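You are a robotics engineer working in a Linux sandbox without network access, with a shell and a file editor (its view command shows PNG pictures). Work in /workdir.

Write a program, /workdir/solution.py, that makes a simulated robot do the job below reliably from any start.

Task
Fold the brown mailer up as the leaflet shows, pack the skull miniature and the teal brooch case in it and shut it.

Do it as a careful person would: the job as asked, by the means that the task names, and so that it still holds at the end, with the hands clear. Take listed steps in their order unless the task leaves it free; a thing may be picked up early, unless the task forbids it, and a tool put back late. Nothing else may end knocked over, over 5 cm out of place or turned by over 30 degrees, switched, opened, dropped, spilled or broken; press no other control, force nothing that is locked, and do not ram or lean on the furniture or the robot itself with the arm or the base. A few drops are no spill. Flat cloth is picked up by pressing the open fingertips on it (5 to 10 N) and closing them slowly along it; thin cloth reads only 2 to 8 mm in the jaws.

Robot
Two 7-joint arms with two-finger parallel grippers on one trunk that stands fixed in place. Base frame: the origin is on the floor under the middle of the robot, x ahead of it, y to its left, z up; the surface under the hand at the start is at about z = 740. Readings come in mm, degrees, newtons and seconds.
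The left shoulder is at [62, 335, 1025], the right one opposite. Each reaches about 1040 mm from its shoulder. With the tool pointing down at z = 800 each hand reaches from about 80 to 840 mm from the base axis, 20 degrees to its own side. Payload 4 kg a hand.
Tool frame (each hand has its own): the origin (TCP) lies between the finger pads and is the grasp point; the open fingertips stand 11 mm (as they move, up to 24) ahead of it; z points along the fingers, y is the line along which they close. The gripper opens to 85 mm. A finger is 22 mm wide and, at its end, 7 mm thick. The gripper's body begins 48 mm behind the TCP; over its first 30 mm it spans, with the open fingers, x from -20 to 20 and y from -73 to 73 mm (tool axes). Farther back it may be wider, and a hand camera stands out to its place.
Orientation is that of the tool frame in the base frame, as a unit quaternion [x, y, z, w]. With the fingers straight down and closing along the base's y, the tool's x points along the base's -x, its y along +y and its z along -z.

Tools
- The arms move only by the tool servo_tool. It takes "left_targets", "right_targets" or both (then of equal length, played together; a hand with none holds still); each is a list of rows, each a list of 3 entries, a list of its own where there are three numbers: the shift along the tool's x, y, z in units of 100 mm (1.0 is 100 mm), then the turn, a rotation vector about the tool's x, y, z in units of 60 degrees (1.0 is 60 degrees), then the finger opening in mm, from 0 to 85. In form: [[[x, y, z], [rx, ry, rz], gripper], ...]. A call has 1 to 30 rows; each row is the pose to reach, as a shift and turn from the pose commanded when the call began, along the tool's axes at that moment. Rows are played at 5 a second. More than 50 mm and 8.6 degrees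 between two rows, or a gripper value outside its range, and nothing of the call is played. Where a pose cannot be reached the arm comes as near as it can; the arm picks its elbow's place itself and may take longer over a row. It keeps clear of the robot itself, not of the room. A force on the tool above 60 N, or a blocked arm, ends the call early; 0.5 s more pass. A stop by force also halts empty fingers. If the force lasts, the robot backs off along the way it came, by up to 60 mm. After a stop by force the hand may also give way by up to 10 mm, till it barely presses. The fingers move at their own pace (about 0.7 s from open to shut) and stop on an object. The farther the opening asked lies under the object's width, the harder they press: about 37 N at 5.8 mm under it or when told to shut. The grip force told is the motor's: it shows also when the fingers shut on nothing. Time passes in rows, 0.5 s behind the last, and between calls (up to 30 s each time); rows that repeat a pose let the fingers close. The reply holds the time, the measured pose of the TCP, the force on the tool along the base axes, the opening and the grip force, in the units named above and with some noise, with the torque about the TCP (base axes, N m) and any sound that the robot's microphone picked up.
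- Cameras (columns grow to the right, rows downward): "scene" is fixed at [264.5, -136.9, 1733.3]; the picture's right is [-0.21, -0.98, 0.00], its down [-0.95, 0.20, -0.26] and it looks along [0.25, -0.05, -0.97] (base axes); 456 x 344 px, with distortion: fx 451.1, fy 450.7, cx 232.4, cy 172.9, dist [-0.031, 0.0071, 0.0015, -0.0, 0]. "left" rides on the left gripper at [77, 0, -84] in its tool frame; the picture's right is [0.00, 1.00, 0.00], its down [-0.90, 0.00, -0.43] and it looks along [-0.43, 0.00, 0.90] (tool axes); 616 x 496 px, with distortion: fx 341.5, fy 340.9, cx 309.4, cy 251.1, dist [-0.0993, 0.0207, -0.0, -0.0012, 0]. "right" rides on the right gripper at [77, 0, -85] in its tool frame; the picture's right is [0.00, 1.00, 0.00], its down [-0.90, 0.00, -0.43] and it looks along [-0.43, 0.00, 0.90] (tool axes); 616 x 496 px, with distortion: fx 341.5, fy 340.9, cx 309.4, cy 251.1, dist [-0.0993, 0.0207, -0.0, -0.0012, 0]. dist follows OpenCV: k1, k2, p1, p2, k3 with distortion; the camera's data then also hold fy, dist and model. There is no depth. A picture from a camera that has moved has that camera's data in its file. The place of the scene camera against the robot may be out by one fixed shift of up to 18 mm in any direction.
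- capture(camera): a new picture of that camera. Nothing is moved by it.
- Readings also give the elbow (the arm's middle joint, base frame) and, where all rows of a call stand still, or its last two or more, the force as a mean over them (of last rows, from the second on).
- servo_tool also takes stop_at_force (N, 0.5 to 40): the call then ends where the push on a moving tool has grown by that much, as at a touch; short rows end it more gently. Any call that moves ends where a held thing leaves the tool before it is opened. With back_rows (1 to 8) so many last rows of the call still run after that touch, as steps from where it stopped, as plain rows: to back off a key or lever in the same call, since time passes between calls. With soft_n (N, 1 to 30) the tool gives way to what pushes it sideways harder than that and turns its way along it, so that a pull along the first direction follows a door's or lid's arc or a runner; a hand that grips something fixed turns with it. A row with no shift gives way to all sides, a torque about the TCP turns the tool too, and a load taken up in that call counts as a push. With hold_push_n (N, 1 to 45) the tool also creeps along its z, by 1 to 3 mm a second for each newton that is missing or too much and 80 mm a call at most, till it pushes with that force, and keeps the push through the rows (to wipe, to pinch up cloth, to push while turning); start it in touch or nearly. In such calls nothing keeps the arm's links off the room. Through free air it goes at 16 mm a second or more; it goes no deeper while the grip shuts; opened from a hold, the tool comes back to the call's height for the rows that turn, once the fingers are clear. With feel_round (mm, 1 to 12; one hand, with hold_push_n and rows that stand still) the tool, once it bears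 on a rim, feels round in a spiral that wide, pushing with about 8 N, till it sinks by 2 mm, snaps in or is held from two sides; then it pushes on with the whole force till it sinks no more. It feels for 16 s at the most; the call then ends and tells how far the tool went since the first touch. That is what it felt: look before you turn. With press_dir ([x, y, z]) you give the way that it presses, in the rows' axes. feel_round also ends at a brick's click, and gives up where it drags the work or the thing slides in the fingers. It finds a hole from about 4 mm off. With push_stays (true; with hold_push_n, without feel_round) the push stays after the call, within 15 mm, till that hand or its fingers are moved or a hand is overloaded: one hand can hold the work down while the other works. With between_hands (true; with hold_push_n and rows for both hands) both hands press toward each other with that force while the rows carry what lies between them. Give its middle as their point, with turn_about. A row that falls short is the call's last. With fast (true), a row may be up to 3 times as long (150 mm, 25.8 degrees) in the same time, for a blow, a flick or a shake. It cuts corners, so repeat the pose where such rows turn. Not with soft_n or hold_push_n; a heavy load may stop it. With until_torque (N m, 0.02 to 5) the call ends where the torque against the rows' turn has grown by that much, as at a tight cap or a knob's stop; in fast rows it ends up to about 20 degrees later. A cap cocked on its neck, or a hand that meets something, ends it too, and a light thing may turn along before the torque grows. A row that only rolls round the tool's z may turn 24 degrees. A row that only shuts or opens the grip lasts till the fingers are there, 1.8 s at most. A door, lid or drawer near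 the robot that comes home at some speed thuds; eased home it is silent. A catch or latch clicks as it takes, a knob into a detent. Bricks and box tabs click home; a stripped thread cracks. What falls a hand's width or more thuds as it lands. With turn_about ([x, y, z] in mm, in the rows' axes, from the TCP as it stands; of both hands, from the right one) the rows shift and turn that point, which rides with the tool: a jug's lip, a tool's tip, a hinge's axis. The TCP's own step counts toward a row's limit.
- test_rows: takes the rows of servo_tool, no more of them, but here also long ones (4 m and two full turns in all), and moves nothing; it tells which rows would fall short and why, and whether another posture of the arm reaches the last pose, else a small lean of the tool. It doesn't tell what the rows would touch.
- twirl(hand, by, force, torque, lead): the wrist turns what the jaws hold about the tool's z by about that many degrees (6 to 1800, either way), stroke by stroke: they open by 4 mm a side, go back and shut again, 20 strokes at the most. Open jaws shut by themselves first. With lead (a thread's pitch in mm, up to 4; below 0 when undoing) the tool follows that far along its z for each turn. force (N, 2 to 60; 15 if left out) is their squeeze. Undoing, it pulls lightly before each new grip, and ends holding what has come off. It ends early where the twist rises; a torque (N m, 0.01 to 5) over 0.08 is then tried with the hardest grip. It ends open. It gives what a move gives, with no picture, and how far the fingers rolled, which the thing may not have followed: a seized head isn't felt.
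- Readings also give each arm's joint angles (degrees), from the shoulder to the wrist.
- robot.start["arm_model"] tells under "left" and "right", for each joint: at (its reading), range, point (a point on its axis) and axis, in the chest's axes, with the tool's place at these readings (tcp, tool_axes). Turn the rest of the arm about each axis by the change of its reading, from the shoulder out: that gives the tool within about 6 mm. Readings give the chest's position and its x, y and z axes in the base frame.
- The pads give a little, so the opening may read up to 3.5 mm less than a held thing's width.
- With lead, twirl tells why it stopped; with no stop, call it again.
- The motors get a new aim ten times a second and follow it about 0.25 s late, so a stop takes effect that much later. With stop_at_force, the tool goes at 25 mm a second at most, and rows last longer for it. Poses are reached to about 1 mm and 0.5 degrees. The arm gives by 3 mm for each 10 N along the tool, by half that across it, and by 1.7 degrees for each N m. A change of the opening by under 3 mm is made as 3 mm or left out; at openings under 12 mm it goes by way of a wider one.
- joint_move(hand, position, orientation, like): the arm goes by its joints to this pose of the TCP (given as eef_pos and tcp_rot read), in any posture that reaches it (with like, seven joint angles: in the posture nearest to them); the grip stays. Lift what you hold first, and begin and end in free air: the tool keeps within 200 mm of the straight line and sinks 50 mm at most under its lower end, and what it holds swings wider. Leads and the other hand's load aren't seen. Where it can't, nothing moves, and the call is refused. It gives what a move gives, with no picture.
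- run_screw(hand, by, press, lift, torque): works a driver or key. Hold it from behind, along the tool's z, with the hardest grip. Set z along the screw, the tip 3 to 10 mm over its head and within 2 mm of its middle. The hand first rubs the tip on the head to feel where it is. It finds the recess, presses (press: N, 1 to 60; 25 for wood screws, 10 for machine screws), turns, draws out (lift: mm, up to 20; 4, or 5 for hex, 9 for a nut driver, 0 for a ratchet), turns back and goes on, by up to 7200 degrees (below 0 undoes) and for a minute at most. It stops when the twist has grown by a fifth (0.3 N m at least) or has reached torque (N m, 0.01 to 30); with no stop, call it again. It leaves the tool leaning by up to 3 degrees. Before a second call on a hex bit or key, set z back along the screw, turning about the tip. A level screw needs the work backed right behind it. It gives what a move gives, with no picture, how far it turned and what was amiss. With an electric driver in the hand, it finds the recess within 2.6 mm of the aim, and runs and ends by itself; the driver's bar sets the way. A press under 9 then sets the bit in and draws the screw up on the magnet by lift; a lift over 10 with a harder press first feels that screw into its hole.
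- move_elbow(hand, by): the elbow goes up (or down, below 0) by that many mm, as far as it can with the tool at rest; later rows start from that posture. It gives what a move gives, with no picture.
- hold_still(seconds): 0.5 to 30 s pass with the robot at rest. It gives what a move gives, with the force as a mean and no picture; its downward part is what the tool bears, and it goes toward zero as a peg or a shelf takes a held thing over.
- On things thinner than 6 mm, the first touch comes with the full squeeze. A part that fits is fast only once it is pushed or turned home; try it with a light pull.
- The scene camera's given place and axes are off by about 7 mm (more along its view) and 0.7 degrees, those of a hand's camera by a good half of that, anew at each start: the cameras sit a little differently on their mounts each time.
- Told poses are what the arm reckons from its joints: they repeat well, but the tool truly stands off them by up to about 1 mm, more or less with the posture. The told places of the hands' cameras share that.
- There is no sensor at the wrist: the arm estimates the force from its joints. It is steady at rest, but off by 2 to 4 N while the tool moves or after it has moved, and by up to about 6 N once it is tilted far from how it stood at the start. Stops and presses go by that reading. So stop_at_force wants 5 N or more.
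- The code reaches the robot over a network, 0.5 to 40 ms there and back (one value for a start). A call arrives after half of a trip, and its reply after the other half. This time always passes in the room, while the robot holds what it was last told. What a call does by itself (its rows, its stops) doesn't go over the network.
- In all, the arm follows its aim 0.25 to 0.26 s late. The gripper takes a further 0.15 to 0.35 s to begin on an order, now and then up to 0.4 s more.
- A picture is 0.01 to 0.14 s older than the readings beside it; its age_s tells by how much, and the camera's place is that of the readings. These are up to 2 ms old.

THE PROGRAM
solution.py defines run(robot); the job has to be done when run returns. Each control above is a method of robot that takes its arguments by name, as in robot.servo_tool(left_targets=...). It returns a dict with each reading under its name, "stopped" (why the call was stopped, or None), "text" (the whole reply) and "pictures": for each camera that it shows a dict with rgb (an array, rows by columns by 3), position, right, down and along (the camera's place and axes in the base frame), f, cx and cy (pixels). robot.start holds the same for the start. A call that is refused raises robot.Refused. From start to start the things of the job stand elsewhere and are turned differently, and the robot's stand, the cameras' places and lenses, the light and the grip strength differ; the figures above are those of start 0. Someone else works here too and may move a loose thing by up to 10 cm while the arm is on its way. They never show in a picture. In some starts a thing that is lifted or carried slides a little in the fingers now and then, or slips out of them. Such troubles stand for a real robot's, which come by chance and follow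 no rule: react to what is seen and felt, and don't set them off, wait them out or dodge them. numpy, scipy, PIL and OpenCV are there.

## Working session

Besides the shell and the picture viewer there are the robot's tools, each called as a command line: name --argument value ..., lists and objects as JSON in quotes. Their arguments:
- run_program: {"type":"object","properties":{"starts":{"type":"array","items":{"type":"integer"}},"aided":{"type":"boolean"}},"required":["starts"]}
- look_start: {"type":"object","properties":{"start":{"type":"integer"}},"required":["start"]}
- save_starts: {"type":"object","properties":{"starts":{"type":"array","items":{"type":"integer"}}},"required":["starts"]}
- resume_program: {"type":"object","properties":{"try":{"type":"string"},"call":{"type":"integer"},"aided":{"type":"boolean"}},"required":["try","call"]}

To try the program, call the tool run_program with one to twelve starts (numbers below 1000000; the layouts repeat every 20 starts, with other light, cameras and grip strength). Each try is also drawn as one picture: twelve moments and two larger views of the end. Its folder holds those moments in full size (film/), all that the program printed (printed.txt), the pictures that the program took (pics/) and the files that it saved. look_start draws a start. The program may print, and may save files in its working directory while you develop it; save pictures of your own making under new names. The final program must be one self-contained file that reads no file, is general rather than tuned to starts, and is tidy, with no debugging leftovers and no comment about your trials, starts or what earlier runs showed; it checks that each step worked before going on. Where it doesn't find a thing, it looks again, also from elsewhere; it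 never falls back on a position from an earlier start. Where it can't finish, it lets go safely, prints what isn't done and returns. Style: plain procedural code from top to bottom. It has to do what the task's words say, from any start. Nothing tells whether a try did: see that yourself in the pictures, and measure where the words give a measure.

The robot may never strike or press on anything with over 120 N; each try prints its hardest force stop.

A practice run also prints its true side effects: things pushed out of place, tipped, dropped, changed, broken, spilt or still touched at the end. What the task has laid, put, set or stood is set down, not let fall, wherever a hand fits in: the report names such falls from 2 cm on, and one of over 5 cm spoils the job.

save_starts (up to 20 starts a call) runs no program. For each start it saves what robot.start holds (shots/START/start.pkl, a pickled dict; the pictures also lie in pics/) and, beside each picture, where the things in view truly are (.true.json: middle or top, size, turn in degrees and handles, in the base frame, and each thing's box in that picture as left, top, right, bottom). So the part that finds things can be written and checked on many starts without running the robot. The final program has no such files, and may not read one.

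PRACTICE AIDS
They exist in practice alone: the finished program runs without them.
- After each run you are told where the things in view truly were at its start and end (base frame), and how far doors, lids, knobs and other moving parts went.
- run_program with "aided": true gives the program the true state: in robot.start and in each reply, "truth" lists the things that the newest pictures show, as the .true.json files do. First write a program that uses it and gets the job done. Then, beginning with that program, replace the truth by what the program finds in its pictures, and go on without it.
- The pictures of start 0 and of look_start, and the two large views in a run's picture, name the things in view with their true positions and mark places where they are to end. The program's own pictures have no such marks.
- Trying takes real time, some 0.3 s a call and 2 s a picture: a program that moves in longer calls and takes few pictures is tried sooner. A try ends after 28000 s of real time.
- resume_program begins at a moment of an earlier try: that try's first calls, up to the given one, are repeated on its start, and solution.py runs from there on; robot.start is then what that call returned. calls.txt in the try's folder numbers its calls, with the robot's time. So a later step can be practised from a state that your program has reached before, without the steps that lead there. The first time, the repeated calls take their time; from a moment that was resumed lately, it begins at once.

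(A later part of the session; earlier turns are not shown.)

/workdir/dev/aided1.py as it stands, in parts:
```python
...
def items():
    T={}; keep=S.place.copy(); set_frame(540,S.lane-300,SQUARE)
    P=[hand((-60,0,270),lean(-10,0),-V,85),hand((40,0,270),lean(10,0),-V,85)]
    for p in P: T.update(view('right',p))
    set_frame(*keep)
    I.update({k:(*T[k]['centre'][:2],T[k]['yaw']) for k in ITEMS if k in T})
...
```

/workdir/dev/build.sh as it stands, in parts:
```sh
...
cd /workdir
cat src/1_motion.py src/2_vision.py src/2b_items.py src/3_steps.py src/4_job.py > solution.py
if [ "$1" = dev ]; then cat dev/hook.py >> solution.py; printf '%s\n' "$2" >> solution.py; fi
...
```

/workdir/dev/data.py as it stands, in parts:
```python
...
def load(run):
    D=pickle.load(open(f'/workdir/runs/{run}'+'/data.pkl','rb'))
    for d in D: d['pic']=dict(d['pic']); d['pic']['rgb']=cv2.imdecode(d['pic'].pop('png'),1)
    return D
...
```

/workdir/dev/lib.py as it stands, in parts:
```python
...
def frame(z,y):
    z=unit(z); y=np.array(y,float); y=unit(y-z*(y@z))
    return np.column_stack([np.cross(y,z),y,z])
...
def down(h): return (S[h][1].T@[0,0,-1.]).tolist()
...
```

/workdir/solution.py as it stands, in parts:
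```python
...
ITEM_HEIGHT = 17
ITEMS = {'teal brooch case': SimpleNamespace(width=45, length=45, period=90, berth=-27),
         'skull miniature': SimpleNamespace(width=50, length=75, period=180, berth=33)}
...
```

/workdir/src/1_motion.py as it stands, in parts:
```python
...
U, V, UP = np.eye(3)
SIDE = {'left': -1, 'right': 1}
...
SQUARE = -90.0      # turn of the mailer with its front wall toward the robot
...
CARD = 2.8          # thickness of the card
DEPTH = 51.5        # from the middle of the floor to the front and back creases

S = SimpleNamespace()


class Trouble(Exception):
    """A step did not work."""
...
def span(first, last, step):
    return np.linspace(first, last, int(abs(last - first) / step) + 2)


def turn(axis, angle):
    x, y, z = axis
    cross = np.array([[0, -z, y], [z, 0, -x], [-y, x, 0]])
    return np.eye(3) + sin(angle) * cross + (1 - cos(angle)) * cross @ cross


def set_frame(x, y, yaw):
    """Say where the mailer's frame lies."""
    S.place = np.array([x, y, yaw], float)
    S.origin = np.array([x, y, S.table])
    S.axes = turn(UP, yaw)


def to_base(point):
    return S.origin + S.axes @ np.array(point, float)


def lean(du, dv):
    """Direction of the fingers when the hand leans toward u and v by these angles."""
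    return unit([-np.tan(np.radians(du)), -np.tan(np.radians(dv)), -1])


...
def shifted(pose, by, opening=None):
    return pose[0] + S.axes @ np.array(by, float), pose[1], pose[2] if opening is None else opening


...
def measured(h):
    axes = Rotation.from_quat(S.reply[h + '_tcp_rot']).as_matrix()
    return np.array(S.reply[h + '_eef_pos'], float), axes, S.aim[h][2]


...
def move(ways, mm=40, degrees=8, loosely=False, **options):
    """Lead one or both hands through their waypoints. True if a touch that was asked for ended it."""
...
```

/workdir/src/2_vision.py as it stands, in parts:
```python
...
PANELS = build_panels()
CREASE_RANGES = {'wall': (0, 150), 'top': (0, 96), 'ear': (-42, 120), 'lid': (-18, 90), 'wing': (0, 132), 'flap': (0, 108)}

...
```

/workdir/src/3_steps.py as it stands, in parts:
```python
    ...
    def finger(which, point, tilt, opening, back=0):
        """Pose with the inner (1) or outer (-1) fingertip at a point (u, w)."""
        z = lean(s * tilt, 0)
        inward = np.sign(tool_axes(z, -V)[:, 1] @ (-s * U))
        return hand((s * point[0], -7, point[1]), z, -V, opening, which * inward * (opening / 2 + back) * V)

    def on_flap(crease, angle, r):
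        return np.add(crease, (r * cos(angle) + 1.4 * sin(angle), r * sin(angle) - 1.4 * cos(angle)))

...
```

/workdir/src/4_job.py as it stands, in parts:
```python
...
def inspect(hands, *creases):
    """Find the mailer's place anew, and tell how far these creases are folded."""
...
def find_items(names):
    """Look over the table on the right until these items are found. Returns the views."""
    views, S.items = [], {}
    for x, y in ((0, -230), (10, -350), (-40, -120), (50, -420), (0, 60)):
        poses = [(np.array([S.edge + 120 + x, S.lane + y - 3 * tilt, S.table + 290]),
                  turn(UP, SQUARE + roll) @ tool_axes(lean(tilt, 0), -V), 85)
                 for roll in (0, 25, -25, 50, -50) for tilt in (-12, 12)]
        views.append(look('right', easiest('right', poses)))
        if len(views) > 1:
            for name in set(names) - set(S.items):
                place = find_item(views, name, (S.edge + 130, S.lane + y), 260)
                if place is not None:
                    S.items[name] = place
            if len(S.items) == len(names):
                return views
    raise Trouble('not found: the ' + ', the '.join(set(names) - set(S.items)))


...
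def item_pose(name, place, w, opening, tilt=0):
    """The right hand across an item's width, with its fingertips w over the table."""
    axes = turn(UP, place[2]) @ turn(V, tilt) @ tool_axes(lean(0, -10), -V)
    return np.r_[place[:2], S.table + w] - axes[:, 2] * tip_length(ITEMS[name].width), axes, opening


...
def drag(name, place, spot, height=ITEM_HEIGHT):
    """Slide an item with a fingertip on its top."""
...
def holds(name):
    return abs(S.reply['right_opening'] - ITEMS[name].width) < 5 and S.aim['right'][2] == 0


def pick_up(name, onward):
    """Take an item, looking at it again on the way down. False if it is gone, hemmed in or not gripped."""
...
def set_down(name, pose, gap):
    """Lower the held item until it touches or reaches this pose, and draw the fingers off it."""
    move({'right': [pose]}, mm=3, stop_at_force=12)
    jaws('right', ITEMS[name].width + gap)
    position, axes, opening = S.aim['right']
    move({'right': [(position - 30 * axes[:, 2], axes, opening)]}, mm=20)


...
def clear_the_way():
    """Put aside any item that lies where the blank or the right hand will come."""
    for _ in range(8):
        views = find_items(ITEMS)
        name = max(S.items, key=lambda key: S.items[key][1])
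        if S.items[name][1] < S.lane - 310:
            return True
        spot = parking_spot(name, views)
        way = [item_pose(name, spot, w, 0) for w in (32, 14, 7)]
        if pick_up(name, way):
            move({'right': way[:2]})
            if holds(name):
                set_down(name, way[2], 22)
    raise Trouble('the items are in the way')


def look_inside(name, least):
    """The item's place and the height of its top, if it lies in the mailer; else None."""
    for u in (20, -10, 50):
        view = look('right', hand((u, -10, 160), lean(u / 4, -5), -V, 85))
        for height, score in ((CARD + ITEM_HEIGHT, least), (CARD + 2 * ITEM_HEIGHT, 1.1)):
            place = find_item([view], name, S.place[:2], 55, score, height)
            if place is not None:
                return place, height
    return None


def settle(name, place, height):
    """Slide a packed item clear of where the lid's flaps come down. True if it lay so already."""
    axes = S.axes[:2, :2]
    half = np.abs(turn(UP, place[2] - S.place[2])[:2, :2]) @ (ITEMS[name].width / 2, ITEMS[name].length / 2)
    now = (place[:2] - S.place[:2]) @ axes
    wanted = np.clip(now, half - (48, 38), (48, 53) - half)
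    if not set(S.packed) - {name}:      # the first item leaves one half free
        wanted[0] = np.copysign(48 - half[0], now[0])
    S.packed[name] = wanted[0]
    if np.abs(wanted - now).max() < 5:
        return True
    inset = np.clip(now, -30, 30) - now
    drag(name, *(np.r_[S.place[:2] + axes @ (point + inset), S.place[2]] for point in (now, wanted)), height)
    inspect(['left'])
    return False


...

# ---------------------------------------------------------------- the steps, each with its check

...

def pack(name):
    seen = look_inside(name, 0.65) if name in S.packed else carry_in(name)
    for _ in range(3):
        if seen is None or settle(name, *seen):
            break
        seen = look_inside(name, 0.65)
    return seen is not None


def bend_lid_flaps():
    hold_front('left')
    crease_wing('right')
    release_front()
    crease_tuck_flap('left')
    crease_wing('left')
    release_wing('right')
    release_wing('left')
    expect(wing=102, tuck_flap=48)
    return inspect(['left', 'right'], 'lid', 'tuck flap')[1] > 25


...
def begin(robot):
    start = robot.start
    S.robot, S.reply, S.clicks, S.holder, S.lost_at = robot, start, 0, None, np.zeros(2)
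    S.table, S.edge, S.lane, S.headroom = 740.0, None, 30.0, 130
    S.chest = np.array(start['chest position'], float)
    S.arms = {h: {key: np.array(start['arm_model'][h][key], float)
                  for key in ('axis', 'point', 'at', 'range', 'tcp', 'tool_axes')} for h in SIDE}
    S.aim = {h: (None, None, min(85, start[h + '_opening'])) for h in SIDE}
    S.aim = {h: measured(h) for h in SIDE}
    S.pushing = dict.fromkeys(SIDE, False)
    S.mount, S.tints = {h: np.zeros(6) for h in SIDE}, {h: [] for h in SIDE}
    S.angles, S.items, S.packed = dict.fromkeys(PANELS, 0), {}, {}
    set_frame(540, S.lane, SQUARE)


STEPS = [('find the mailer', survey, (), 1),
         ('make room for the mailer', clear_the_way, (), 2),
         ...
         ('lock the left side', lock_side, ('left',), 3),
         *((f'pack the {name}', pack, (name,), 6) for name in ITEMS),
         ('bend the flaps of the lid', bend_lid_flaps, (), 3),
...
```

View /workdir/view/s.png

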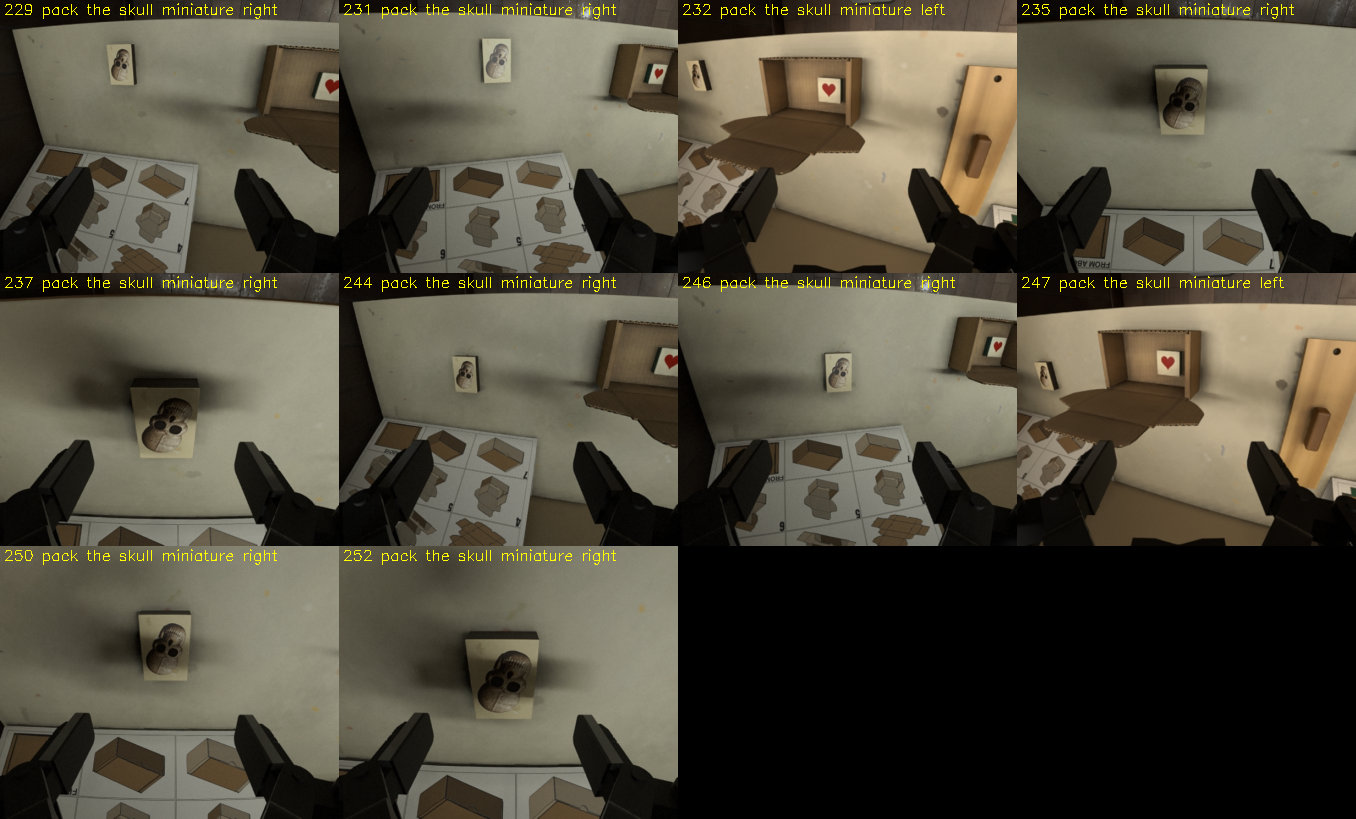

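```bash
cd /workdir && python - <<'E'
import pickle,glob,numpy as np
from scipy.spatial.transform import Rotation as R
for r,a,b in (('060_start41',49,215),('065_start67',57,148)):
    D=pickle.load(open(f'runs/{r}/data.pkl','rb'))
    L=[d['truth']['leaflet'] for d in D if 'leaflet' in d['truth']][0]; print(L)
    for c in pickle.load(open(f'runs/{r}/calls.pkl','rb')):
        p=np.array(c[4]['right_eef_pos']); M=R.from_quat(c[4]['right_tcp_rot']).as_matrix()
        cam=p+M@[77,0,-85]
        if a<=c[0]<=b and (c[2]=='joint_move' and c[3]['hand']=='right' or 'right_targets' in c[3] and max(p[0],cam[0])>640 and p[1]<-30):
            print(c[0],c[1],c[2],p.round(),M[:,2].round(2),'cam',cam.round(),np.round(c[4]['right_joint angles']),c[4]['right_contact_force'])
E
```

```text
{'name': 'leaflet', 'centre': [788.0, -354.0, 873.0], 'size': [420.0, 193.0, 265.0], 'yaw': -88.0, 'tilt': 0, 'foot_top_z': [740.0, 1005.0]}
50 fold the back wall servo_tool [ 695. -143.  790.] [ 0.  0. -1.] cam [ 617. -144.  874.] [ 31.  66.  40.  52. 142. -73.   2.] [-0.2, 1.5, -0.2]
51 fold the back wall servo_tool [ 695. -143.  770.] [ 0.  0. -1.] cam [ 617. -143.  855.] [ 31.  67.  40.  53. 141. -71.   2.] [1.0, 0.4, 0.2]
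52 fold the back wall servo_tool [ 694. -143.  764.] [ 0.  0. -1.] cam [ 617. -143.  849.] [ 31.  67.  40.  53. 141. -70.   2.] [0.1, 0.8, 0.6]
57 fold the back wall servo_tool [ 689. -138.  764.] [ 0.  0. -1.] cam [ 611. -138.  849.] [ 32.  67.  40.  55. 141. -70.   2.] [1.7, -0.7, 1.5]
66 fold the back wall joint_move [ 713. -162. 1095.] [ 0.77  0.34 -0.53] cam [ 606. -198. 1076.] [ 14.  20.   7. 100. 100. -15.  80.] [-0.9, -0.5, -0.7]
67 fold the back wall joint_move [ 564. -331. 1018.] [ 0.37 -0.19 -0.91] cam [ 461. -321. 1068.] [-24.  20. -43.  99.  38.  53. 147.] [-0.5, -0.9, 0.1]
75 fold the back wall joint_move [ 698.  -85. 1075.] [ 0.7   0.5  -0.51] cam [ 620. -167. 1055.] [  2.  25. -14. 100.  91. -15. 121.] [-1.9, -1.4, 0.1]
76 fold the back wall joint_move [ 449. -196. 1000.] [ 0.    0.24 -0.97] cam [ 450. -292. 1064.] [ 41.  17.  42. 101. 153. -69. 101.] [-0.5, 0.8, -1.1]
101 fold the front wall joint_move [ 678. -130. 1115.] [ 0.7   0.45 -0.55] cam [ 617. -227. 1111.] [ 20.  17.  15. 100. 106. -26. 123.] [-1.9, -1.5, -0.1]
102 fold the front wall joint_move [ 715. -290. 1110.] [ 0.83 -0.07 -0.56] cam [ 604. -319. 1102.] [  3.  18.  -8. 100.  61.  15. 143.] [-1.3, -1.3, 0.2]
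103 fold the front wall joint_move [ 504. -266.  994.] [ 0.17  0.02 -0.99] cam [ 414. -275. 1065.] [-14.  18. -29.  99.  12.  56. 167.] [0.8, -0.6, -0.6]
112 fold the front wall joint_move [ 440. -167. 1009.] [-0.03  0.34 -0.94] cam [ 366. -204. 1089.] [ 30.  16.  28. 101. 151. -69.  14.] [-1.6, 1.0, -0.3]
118 draw the mailer from the edge joint_move [ 443. -209.  996.] [-0.03  0.2  -0.98] cam [ 454. -301. 1064.] [ 30.  16.  28. 100. 159. -68. 103.] [-0.5, 0.4, -0.4]
{'name': 'leaflet', 'centre': [771.0, -253.0, 873.0], 'size': [420.0, 193.0, 265.0], 'yaw': -97.0, 'tilt': 0, 'foot_top_z': [740.0, 1005.0]}
58 fold the back wall servo_tool [657. -44. 789.] [ 0. -0. -1.] cam [580. -45. 873.] [ 16.  65. -26.  50.  25.  69. 143.] [0.4, 0.4, -0.6]
59 fold the back wall servo_tool [657. -45. 769.] [ 0.01 -0.   -1.  ] cam [579. -45. 854.] [ 16.  66. -26.  51.  26.  67. 142.] [-0.5, -0.8, 1.5]
60 fold the back wall servo_tool [657. -45. 764.] [ 0. -0. -1.] cam [579. -45. 848.] [ 16.  66. -26.  51.  26.  67. 142.] [-0.8, -1.7, 2.5]
65 fold the back wall servo_tool [652. -39. 764.] [ 0.01 -0.   -1.  ] cam [574. -39. 848.] [ 17.  66. -26.  52.  26.  66. 141.] [1.0, -1.9, 1.7]
81 fold the back wall joint_move [ 713. -162. 1088.] [ 0.8   0.12 -0.59] cam [ 603. -192. 1077.] [  7.  22. -15.  97.  60.  15. 128.] [1.4, -0.1, -1.1]
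82 fold the back wall joint_move [ 654.  -26. 1099.] [ 0.61  0.57 -0.55] cam [ 597. -125. 1088.] [ 27.  21.  13.  98. 105. -27. 112.] [1.5, 0.9, -0.9]
83 fold the back wall joint_move [ 450. -134.  999.] [ 0.    0.24 -0.97] cam [ 449. -229. 1064.] [ 48.  19.  42.  98. 151. -68.  92.] [-0.8, 0.4, -0.8]
108 fold the front wall joint_move [ 692.  -39. 1134.] [ 0.73  0.52 -0.44] cam [ 619. -123. 1107.] [ 16.  21.  -3.  97.  88. -15. 121.] [2.9, 1.1, -1.0]
109 fold the front wall joint_move [ 503. -204.  994.] [ 0.18  0.02 -0.98] cam [ 413. -215. 1064.] [-15.  22. -44.  96.  22.  59. 151.] [1.7, 0.6, -0.1]
118 fold the front wall joint_move [ 438. -104. 1008.] [-0.04  0.34 -0.94] cam [ 367. -119. 1097.] [-15.  23. -45.  96.  -3.  61. 143.] [0.0, 0.0, -1.7]
```

```bash
cd /workdir && ls view | head -40; python - <<'E'
import pickle,cv2,numpy as np
D=pickle.load(open('runs/065_start67/data.pkl','rb'))
ims=[cv2.imdecode(d['pic']['png'],1)[...,::-1] for d in D if d['n']<=24 and d['h']=='right'][:2]
sc=cv2.imread('start0/pics/000_scene.png'); print(sc.shape)
cv2.imwrite('view/s.png',np.hstack(ims))
E
```

```text
a.png
leaf.png
o.png
s.png
s2.png
scene_0.png
scene_12.png
scene_18.png
scene_6.png
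(344, 456, 3)
```

View /workdir/view/leaf.png

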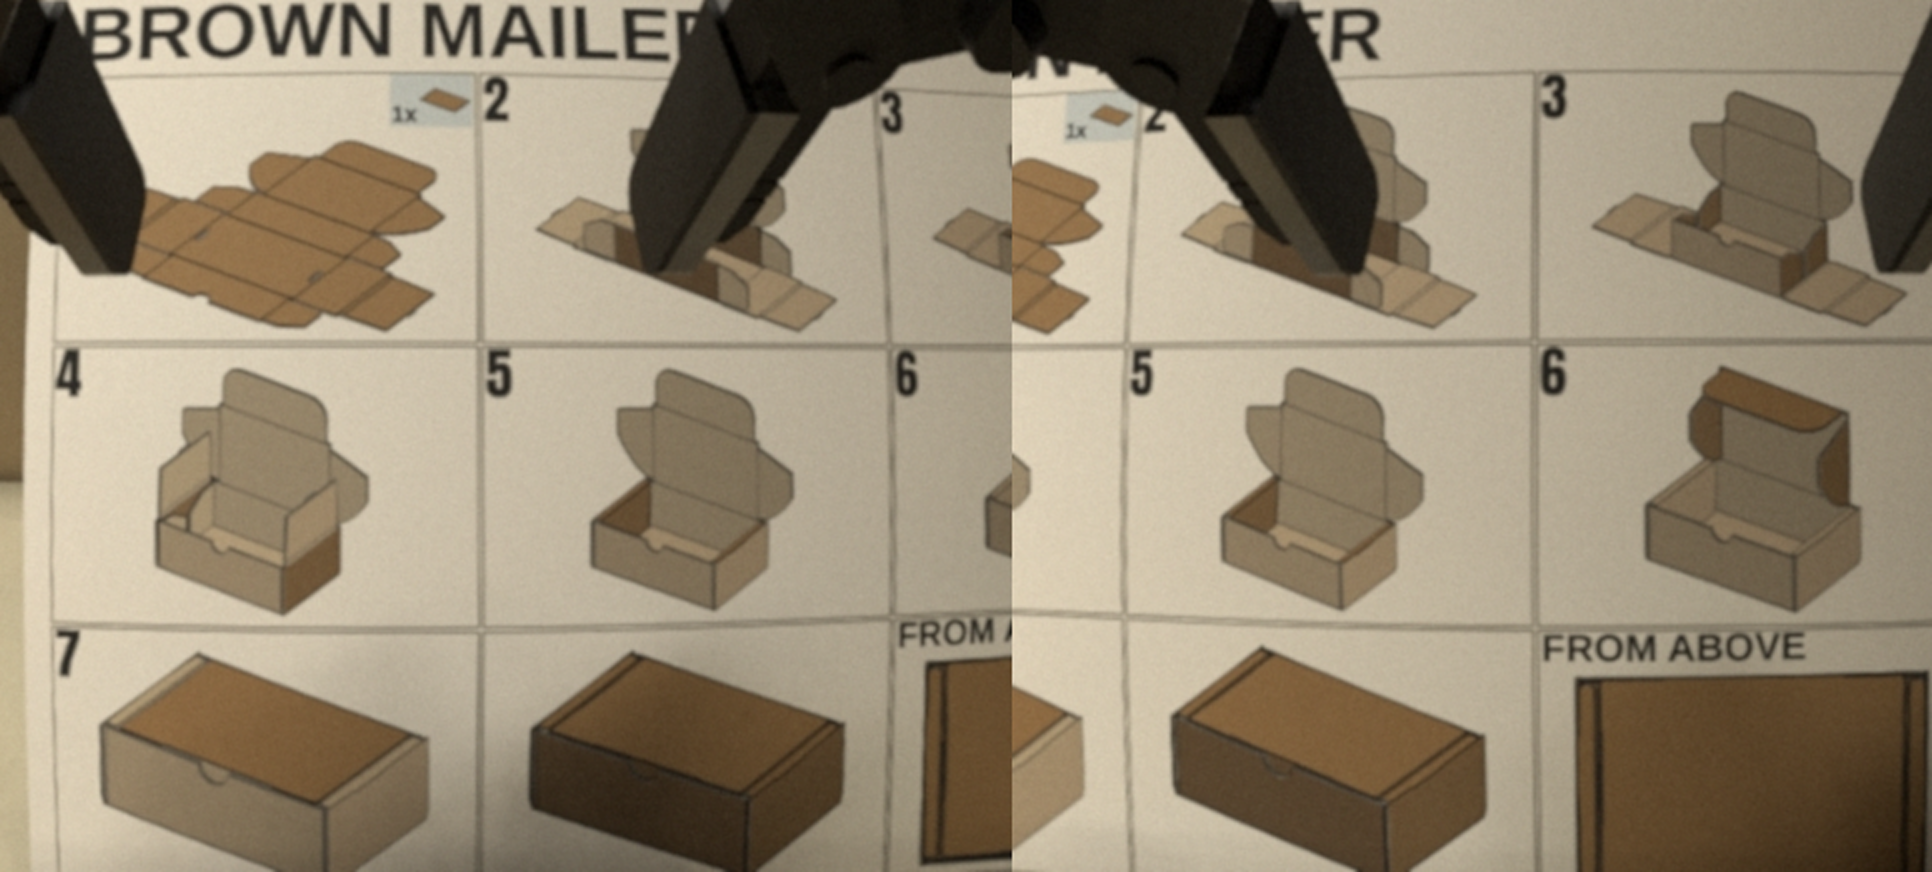

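```bash
cd /workdir && cp -r src /tmp/src_065 && python - <<'E'
p='src/4_job.py'; s=open(p).read()
s=s.replace('''    """Look over the table on the right until these items are found. Returns the views."""''','''    """Look over the table on the right for these items and note their places. Returns the views."""''')
s=s.replace('''            if len(S.items) == len(names):
                return views
    raise Trouble('not found: the ' + ', the '.join(set(names) - set(S.items)))
''','''            if len(S.items) == len(names):
                break
    return views
''')
s=s.replace('''        views = find_items(ITEMS)
        name = max(''','''        views = find_items(ITEMS)
        if len(S.items) < len(ITEMS):
            raise Trouble('not found: the ' + ', the '.join(set(ITEMS) - set(S.items)))
        name = max(''')
s=s.replace('def look_inside(name, least):','def look_inside(name):').replace('((CARD + ITEM_HEIGHT, least), (CARD','((CARD + ITEM_HEIGHT, 0.65), (CARD')
old=s[s.index('def settle('):s.index('# ---------------------------------------------------------------- the steps, each')]
new='''def lies_outside(name):
    """True if the item is seen on the table beside the mailer."""
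    find_items([key for key in ITEMS if key not in S.packed])
    inspect(['left'])
    return name in S.items and (np.abs(in_plan(S.items[name])) > (80, DEPTH)).any()


def carry_in(name):
    """Take an item from the table and lay it in the free half of the mailer. False if it did not get there."""
    def over(u, w, tilt):
        return item_pose(name, np.r_[to_base((u, 3, 0))[:2], S.place[2]], w, 0, tilt)

    berth = ITEMS[name].berth
    for taken in S.packed.values():
        berth = np.copysign(berth, -taken)
    tilt = -12 * np.sign(berth)
    way = [over(190, 32, 0), over(150, 88, 0), over(berth / 2, 88, tilt)]
    way_down = [over(berth, 45, tilt), over(berth, 26, tilt)]
    if not pick_up(name, way + way_down):
        return False
    move({'right': way})
    blocked = holds(name) and move({'right': way_down}, mm=5, stop_at_force=20)
    arrived = holds(name) and not blocked
    if arrived:
        set_down(name, over(berth, 15, tilt), 7)
    move({'right': [shifted(way[-1], 12 * UP, S.aim['right'][2])]}, mm=20)
    if holds(name):
        move({'right': way[::-1]})
        set_down(name, over(190, 7, 0), 22)
    return arrived


def settle(name, place, height):
    """Slide a packed item clear of where the lid's flaps come down. True if it lay so already."""
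    half = np.abs(turn(UP, place[2] - S.place[2])[:2, :2]) @ (ITEMS[name].width / 2, ITEMS[name].length / 2)
    now = in_plan(place)
    wanted = np.clip(now, half - (48, 38), (48, 53) - half)
    if not set(S.packed) - {name}:      # the first item leaves one half free
        wanted[0] = np.copysign(48 - half[0], now[0])
    S.packed[name] = wanted[0]
    if np.abs(wanted - now).max() < 5:
        return True
    inset = np.clip(now, -30, 30) - now
    start, end = (np.r_[to_base((*point + inset, 0))[:2], S.place[2]] for point in (now, wanted))
    drag(name, start, end, height)
    inspect(['left'])
    return False


'''
s=s.replace(old,new)
old=s[s.index('def pack('):s.index('def bend_lid_flaps')]
new='''def pack(name):
    if name not in S.packed and lies_outside(name) and not carry_in(name):
        return False
    for _ in range(3):
        seen = look_inside(name)
        if seen is None or settle(name, *seen):
            break
    return seen is not None


'''
s=s.replace(old,new).replace("survey, (), 1)","survey, (), 2)").replace("pack, (name,), 6)","pack, (name,), 8)")
open(p,'w').write(s)
p='src/1_motion.py'; s=open(p).read()
s=s.replace('''def lean(du, dv):''','''def in_plan(place):
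    """The u and v of a place in the base frame."""
    return (place[:2] - S.origin[:2]) @ S.axes[:2, :2]


def lean(du, dv):''')
open(p,'w').write(s)
p='src/2_vision.py'; s=open(p).read()
s=s.replace("{'wall': (0, 150), 'top': (0, 96), 'ear': (-42, 120), 'lid': (-18, 90), 'wing': (0, 132), 'flap': (0, 108)}","{'wall': (0, 150), 'ear': (-42, 120), 'lid': (-18, 90), 'flap': (0, 108)}")
open(p,'w').write(s)
E
dev/build.sh final; awk 'length>120{print FILENAME":"FNR": "length": "$0}' src/*.py; python -m pyflakes solution.py 2>&1 | head; grep -n "fingertips(" src/*.py
```

```text
src/2_vision.py:104: 121:         rims[name] = SimpleNamespace(points=(np.vstack(points) + faces) @ axes.T + origin, along=np.array(ways) @ axes.T,
src/3_steps.py:241: 121:         over = [finger(1, on_flap((83.2, 59.5), 90 + a, 45), interp(a, [0, 80], [25, 3]), interp(a, [0, 80], [0, 62]), 7)
src/4_job.py:155: 122:     score = np.minimum(room, 70) - 0.1 * beyond - 0.02 * np.abs(x - 110) - 1e3 * ((np.abs(x - 115) > 55) | (beyond < 345))
python3.13: No module named pyflakes
src/1_motion.py:139:def fingertips(h):
src/4_job.py:349:                set_down(name, shifted(S.aim[h], (S.table + 7 - fingertips(h)[2]) * UP), 7)
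```

```bash
cd /workdir && python - <<'E'
def sub(p,a,b):
    s=open(p).read(); assert a in s,a; open(p,'w').write(s.replace(a,b))
sub('src/2_vision.py','''SimpleNamespace(points=(np.vstack(points) + faces) @ axes.T + origin, along=np.array(ways) @ axes.T,
''','''SimpleNamespace(points=(np.vstack(points) + faces) @ axes.T + origin,
                                     along=np.array(ways) @ axes.T,
''')
sub('src/3_steps.py','''        over = [finger(1, on_flap((83.2, 59.5), 90 + a, 45), interp(a, [0, 80], [25, 3]), interp(a, [0, 80], [0, 62]), 7)
                for a in span(7, 90, 7)]''','''        over = [finger(1, on_flap((83.2, 59.5), 90 + a, 45), interp(a, [0, 80], [25, 3]),
                       interp(a, [0, 80], [0, 62]), 7) for a in span(7, 90, 7)]''')
sub('src/4_job.py','''    score = np.minimum(room, 70) - 0.1 * beyond - 0.02 * np.abs(x - 110) - 1e3 * ((np.abs(x - 115) > 55) | (beyond < 345))
''','''    barred = (np.abs(x - 115) > 55) | (beyond < 345)
    score = np.minimum(room, 70) - 0.1 * beyond - 0.02 * np.abs(x - 110) - 1e3 * barred
''')
sub('src/1_motion.py','''S = SimpleNamespace()
''','''S = SimpleNamespace()       # what is known of the robot and the work; see begin()
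''')
sub('src/4_job.py','''    S.robot, S.reply, S.clicks, S.holder, S.lost_at = robot, start, 0, None, np.zeros(2)
    S.table, S.edge, S.lane, S.headroom = 740.0, None, 30.0, 130
    S.chest = np.array(start['chest position'], float)
    S.arms = {h: {key: np.array(start['arm_model'][h][key], float)
                  for key in ('axis', 'point', 'at', 'range', 'tcp', 'tool_axes')} for h in SIDE}
    S.aim = {h: (None, None, min(85, start[h + '_opening'])) for h in SIDE}
    S.aim = {h: measured(h) for h in SIDE}
    S.pushing = dict.fromkeys(SIDE, False)
    S.mount, S.tints = {h: np.zeros(6) for h in SIDE}, {h: [] for h in SIDE}
    S.angles, S.items, S.packed = dict.fromkeys(PANELS, 0), {}, {}
    set_frame(540, S.lane, SQUARE)
''','''    S.robot, S.reply, S.clicks = robot, start, 0
    S.chest = np.array(start['chest position'], float)
    S.arms = {h: {key: np.array(start['arm_model'][h][key], float)
                  for key in ('axis', 'point', 'at', 'range', 'tcp', 'tool_axes')} for h in SIDE}
    S.aim = {h: (None, None, min(85, start[h + '_opening'])) for h in SIDE}
    S.aim = {h: measured(h) for h in SIDE}      # the poses last commanded
    S.pushing = dict.fromkeys(SIDE, False)
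    S.holder = None                             # the hand that pinches the front wall
    S.mount = {h: np.zeros(6) for h in SIDE}    # how far each camera sits off its given place
    S.tints = {h: [] for h in SIDE}             # the table's colour in each camera's pictures
    S.table, S.headroom = 740.0, 130            # the table's height, and a safe height over it
    S.edge, S.lane = None, 30.0                 # x of the table's edge and y of the work, measured in the survey
    S.angles = dict.fromkeys(PANELS, 0)         # how far each crease is folded
    S.items, S.packed = {}, {}                  # the items' places on the table, and their u in the mailer
    S.lost_at = np.zeros(2)                     # where a close look last missed an item
    set_frame(540, S.lane, SQUARE)              # the survey first looks straight ahead
''')
E
dev/build.sh final; awk 'length>120{print FILENAME":"FNR}' solution.py; python - <<'E'
import ast,re
s=open('/workdir/solution.py').read(); t=ast.parse(s)
names=[n.name for n in t.body if isinstance(n,(ast.FunctionDef,ast.ClassDef))]
for n in t.body:
    if isinstance(n,ast.Assign): names+=[x.id for tt in n.targets for x in ast.walk(tt) if isinstance(x,ast.Name)]
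    if isinstance(n,(ast.Import,ast.ImportFrom)): names+=[a.asname or a.name for a in n.names]
print('unused:',[n for n in names if len(re.findall(r'\b'+n+r'\b',s))<2])
import builtins,symtable
g=set(names)|set(dir(builtins))
def walk(st):
    for sym in st.get_symbols():
        if sym.is_global() and sym.is_referenced() and sym.get_name() not in g: print('undefined',st.get_name(),sym.get_name())
    for c in st.get_children(): walk(c)
walk(symtable.symtable(s,'s','exec')); print(len(s.splitlines()))
E
cp solution.py /tmp/final_a.py
```

```text
unused: ['run']
1425
```

run_program --starts '[1203,2414,3525,4636,5747,6858,7969,8070,9181,10292]' --aided false

```text
start 1203: the program ran to its end; ended at 629 s after 308 calls; force stops 0; side effects: none; picture: runs/066_start1203/film.png
truly, at the start (base frame, mm): brown mailer middle [565.0, 20.0, 741.0], turned -81.0 degrees; skull miniature middle [563.0, -307.0, 748.0], turned -136.0 degrees; brown mailer inside top [569.0, 20.0, 743.0], turned -81.0 degrees; teal brooch case middle [471.0, -172.0, 748.0], turned 39.0 degrees; brown mailer right inner wall middle [592.0, -155.0, 741.0], turned to -0.0 degrees (shut 90.0, open 0.0); leaflet middle [741.0, -367.0, 873.0], turned -90.0 degrees; brown mailer right wall top middle [587.0, -124.0, 741.0], turned to -0.0 degrees (shut 90.0, open 0.0); brown mailer right front ear middle [503.0, -94.0, 741.0], turned to -0.0 degrees (shut 90.0, open 0.0); brown mailer right outer wall middle [582.0, -92.0, 741.0], turned to -0.0 degrees (shut 90.0, open 0.0); brown mailer left front ear middle [471.0, 109.0, 741.0], turned to -0.0 degrees (shut 90.0, open 0.0); brown mailer right back ear middle [659.0, -69.0, 741.0], turned to 0.0 degrees (shut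 90.0, open 0.0); brown mailer front wall middle [486.0, 7.0, 741.0], turned to 0.0 degrees (shut 90.0, open 0.0); brown mailer left outer wall middle [548.0, 131.0, 741.0], turned to -0.0 degrees (shut 90.0, open 0.0); brown mailer left wall top middle [543.0, 163.0, 741.0], turned to -0.0 degrees (shut 90.0, open 0.0); brown mailer left inner wall middle [538.0, 194.0, 741.0], turned to -0.0 degrees (shut 90.0, open 0.0); brown mailer left back ear middle [627.0, 133.0, 741.0], turned to 0.0 degrees (shut 90.0, open 0.0)
truly, at the end (base frame, mm): brown mailer right wall top middle [508.0, -66.0, 799.0], turned to 91.8 degrees (shut 90.0, open 0.0); brown mailer left wall top middle [513.0, 95.0, 799.0], turned to 91.2 degrees (shut 90.0, open 0.0); brown mailer right lid wing middle [510.0, -52.0, 777.0], turned to 103.3 degrees (shut 90.0, open 0.0); brown mailer left lid wing middle [514.0, 83.0, 776.0], turned to 99.5 degrees (shut 90.0, open 0.0); brown mailer right outer wall middle [508.0, -69.0, 771.0], turned to 89.5 degrees (shut 90.0, open 0.0); brown mailer left outer wall middle [513.0, 98.0, 771.0], turned to 89.5 degrees (shut 90.0, open 0.0); brown mailer right inner wall middle [509.0, -62.0, 771.0], turned to 87.4 degrees (shut 90.0, open 0.0); brown mailer left inner wall middle [513.0, 91.0, 771.0], turned to 88.1 degrees (shut 90.0, open 0.0); brown mailer lid middle [511.0, 15.0, 797.0], turned to 91.3 degrees (shut 90.0, open 0.0); brown mailer back wall middle [562.0, 13.0, 771.0], turned to 91.3 degrees (shut 90.0, open 0.0); brown mailer tuck flap middle [462.0, 16.0, 769.0], turned to 88.2 degrees (shut 90.0, open 0.0); brown mailer front wall middle [459.0, 16.0, 770.0], turned to 89.1 degrees (shut 90.0, open 0.0); press platen middle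 [598.0, 305.0, 761.0], turned 0.0 degrees; leaflet middle [741.0, -367.0, 873.0], turned -90.0 degrees; yellow painting block middle [500.0, 490.0, 749.0], turned -90.0 degrees
truly, parts that move: brown mailer right inner wall turns from 90 (shut) to 0 (open) degrees: -0 at the start, -0 to 109.6 on the way, 87.4 at the end; brown mailer right wall top turns from 90 (shut) to 0 (open) degrees: -0 at the start, -0.4 to 99.1 on the way, 91.8 at the end; brown mailer right front ear turns from 90 (shut) to 0 (open) degrees: -0 at the start, -55.5 to 172 on the way, 89.4 at the end; brown mailer right outer wall turns from 90 (shut) to 0 (open) degrees: -0 at the start, -0 to 90.4 on the way, 89.5 at the end; brown mailer left front ear turns from 90 (shut) to 0 (open) degrees: -0 at the start, -66.4 to 170.8 on the way, 89.4 at the end; brown mailer right back ear turns from 90 (shut) to 0 (open) degrees: 0 at the start, -78.8 to 164.1 on the way, 89.4 at the end; brown mailer front wall turns from 90 (shut) to 0 (open) degrees: 0 at the start, 0 to 157.4 on the way, 89.1 at the end; brown mailer left outer wall turns from 90 (shut) to 0 (open) degrees: -0 at the start, -0 to 90.3 on the way, 89.5 at the end
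The mailer is folded, packed and shut.

start 2414: the program ran to its end; ended at 681 s after 345 calls; force stops 0; side effects: none; picture: runs/066_start2414/film.png
truly, at the start (base frame, mm): brown mailer middle [579.0, -43.0, 741.0], turned -56.0 degrees; skull miniature middle [511.0, -284.0, 748.0], turned 176.0 degrees; brown mailer inside top [583.0, -41.0, 743.0], turned -56.0 degrees; teal brooch case middle [633.0, -298.0, 748.0], turned 124.0 degrees; brown mailer left wall top middle [498.0, 77.0, 741.0], turned to -0.0 degrees (shut 90.0, open 0.0); brown mailer left inner wall middle [481.0, 103.0, 741.0], turned to -0.0 degrees (shut 90.0, open 0.0); brown mailer left back ear middle [588.0, 86.0, 741.0], turned to 0.0 degrees (shut 90.0, open 0.0); brown mailer left outer wall middle [516.0, 50.0, 741.0], turned to -0.0 degrees (shut 90.0, open 0.0); brown mailer left lid wing middle [660.0, 123.0, 741.0], turned to 0.0 degrees (shut 90.0, open 0.0); brown mailer left front ear middle [456.0, -3.0, 741.0], turned to -0.0 degrees (shut 90.0, open 0.0); press platen middle [598.0, 255.0, 761.0], turned 0.0 degrees; brown mailer back wall middle [646.0, 2.0, 741.0], turned to -0.0 degrees (shut 90.0, open 0.0); brown mailer lid middle [711.0, 46.0, 741.0], turned to -0.0 degrees (shut 90.0, open 0.0); brown mailer front wall middle [513.0, -88.0, 741.0], turned to 0.0 degrees (shut 90.0, open 0.0); brown mailer tuck flap middle [774.0, 88.0, 741.0], turned to -0.0 degrees (shut 90.0, open 0.0); brown mailer right back ear middle [702.0, -84.0, 741.0], turned to 0.0 degrees (shut 90.0, open 0.0)
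truly, at the end (base frame, mm): brown mailer right wall top middle [510.0, -112.0, 799.0], turned to 90.7 degrees (shut 90.0, open 0.0); brown mailer left wall top middle [509.0, 48.0, 799.0], turned to 93.5 degrees (shut 90.0, open 0.0); brown mailer right lid wing middle [511.0, -99.0, 778.0], turned to 103.3 degrees (shut 90.0, open 0.0); brown mailer left lid wing middle [510.0, 37.0, 777.0], turned to 98.8 degrees (shut 90.0, open 0.0); brown mailer right outer wall middle [510.0, -116.0, 771.0], turned to 89.5 degrees (shut 90.0, open 0.0); brown mailer left outer wall middle [509.0, 51.0, 771.0], turned to 89.5 degrees (shut 90.0, open 0.0); brown mailer right inner wall middle [510.0, -109.0, 771.0], turned to 88.6 degrees (shut 90.0, open 0.0); brown mailer left inner wall middle [509.0, 44.0, 771.0], turned to 85.8 degrees (shut 90.0, open 0.0); brown mailer lid middle [510.0, -32.0, 798.0], turned to 90.3 degrees (shut 90.0, open 0.0); brown mailer back wall middle [561.0, -32.0, 771.0], turned to 91.1 degrees (shut 90.0, open 0.0); brown mailer tuck flap middle [461.0, -32.0, 772.0], turned to 89.3 degrees (shut 90.0, open 0.0); brown mailer front wall middle [458.0, -33.0, 770.0], turned to 89.2 degrees (shut 90.0, open 0.0); press platen middle [598.0, 255.0, 761.0], turned 0.0 degrees; leaflet middle [802.0, -425.0, 873.0], turned -90.0 degrees; yellow painting block middle [500.0, 440.0, 749.0], turned -90.0 degrees
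truly, parts that move: brown mailer left wall top turns from 90 (shut) to 0 (open) degrees: -0 at the start, -0 to 99.1 on the way, 93.5 at the end; brown mailer left inner wall turns from 90 (shut) to 0 (open) degrees: -0 at the start, -0 to 109.3 on the way, 85.8 at the end; brown mailer left back ear turns from 90 (shut) to 0 (open) degrees: 0 at the start, -78.8 to 162.8 on the way, 89.5 at the end; brown mailer left outer wall turns from 90 (shut) to 0 (open) degrees: -0 at the start, -0 to 90.4 on the way, 89.5 at the end; brown mailer left lid wing turns from 90 (shut) to 0 (open) degrees: 0 at the start, 0 to 172 on the way, 98.8 at the end; brown mailer left front ear turns from 90 (shut) to 0 (open) degrees: -0 at the start, -66.9 to 170 on the way, 89.4 at the end; brown mailer back wall turns from 90 (shut) to 0 (open) degrees: -0 at the start, -0 to 164.2 on the way, 91.1 at the end; brown mailer lid turns from 90 (shut) to 0 (open) degrees: -0 at the start, -1 to 90.3 on the way, 90.3 at the end
The mailer is folded, packed and shut.

start 3525: the program ran to its end; ended at 687 s after 356 calls; force stops 0; side effects: none; picture: runs/066_start3525/film.png
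truly, at the start (base frame, mm): brown mailer middle [527.0, 43.0, 741.0], turned -57.0 degrees; skull miniature middle [568.0, -224.0, 748.0], turned -106.0 degrees; brown mailer inside top [531.0, 45.0, 743.0], turned -57.0 degrees; teal brooch case middle [479.0, -192.0, 748.0], turned 63.0 degrees; brown mailer left outer wall middle [466.0, 137.0, 741.0], turned to -0.0 degrees (shut 90.0, open 0.0); brown mailer left front ear middle [405.0, 85.0, 741.0], turned to -0.0 degrees (shut 90.0, open 0.0); brown mailer left wall top middle [448.0, 164.0, 741.0], turned to -0.0 degrees (shut 90.0, open 0.0); brown mailer left inner wall middle [431.0, 190.0, 741.0], turned to -0.0 degrees (shut 90.0, open 0.0); brown mailer front wall middle [460.0, -1.0, 741.0], turned to 0.0 degrees (shut 90.0, open 0.0); brown mailer left back ear middle [538.0, 172.0, 741.0], turned to 0.0 degrees (shut 90.0, open 0.0); brown mailer back wall middle [595.0, 87.0, 741.0], turned to -0.0 degrees (shut 90.0, open 0.0); brown mailer left lid wing middle [610.0, 208.0, 741.0], turned to 0.0 degrees (shut 90.0, open 0.0); brown mailer right front ear middle [517.0, -86.0, 741.0], turned to -0.0 degrees (shut 90.0, open 0.0); brown mailer right outer wall middle [589.0, -51.0, 741.0], turned to -0.0 degrees (shut 90.0, open 0.0); brown mailer lid middle [661.0, 130.0, 741.0], turned to -0.0 degrees (shut 90.0, open 0.0); brown mailer right back ear middle [650.0, 0.0, 741.0], turned to 0.0 degrees (shut 90.0, open 0.0)
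truly, at the end (base frame, mm): brown mailer left wall top middle [509.0, 151.0, 799.0], turned to 93.7 degrees (shut 90.0, open 0.0); brown mailer right wall top middle [507.0, -10.0, 800.0], turned to 89.8 degrees (shut 90.0, open 0.0); brown mailer left lid wing middle [510.0, 139.0, 776.0], turned to 99.8 degrees (shut 90.0, open 0.0); brown mailer left outer wall middle [509.0, 154.0, 771.0], turned to 89.5 degrees (shut 90.0, open 0.0); brown mailer right lid wing middle [509.0, 3.0, 777.0], turned to 103.3 degrees (shut 90.0, open 0.0); brown mailer right outer wall middle [507.0, -13.0, 771.0], turned to 89.5 degrees (shut 90.0, open 0.0); brown mailer left inner wall middle [509.0, 147.0, 771.0], turned to 85.5 degrees (shut 90.0, open 0.0); brown mailer right inner wall middle [507.0, -6.0, 771.0], turned to 89.5 degrees (shut 90.0, open 0.0); brown mailer left front ear middle [480.0, 151.0, 769.0], turned to 89.4 degrees (shut 90.0, open 0.0); brown mailer lid middle [509.0, 70.0, 797.0], turned to 91.4 degrees (shut 90.0, open 0.0); brown mailer back wall middle [559.0, 70.0, 771.0], turned to 91.3 degrees (shut 90.0, open 0.0); brown mailer tuck flap middle [459.0, 71.0, 769.0], turned to 88.2 degrees (shut 90.0, open 0.0); brown mailer front wall middle [456.0, 71.0, 770.0], turned to 89.1 degrees (shut 90.0, open 0.0); press platen middle [598.0, 355.0, 761.0], turned 0.0 degrees; leaflet middle [759.0, -313.0, 873.0], turned -99.0 degrees; yellow painting block middle [500.0, 540.0, 749.0], turned -90.0 degrees
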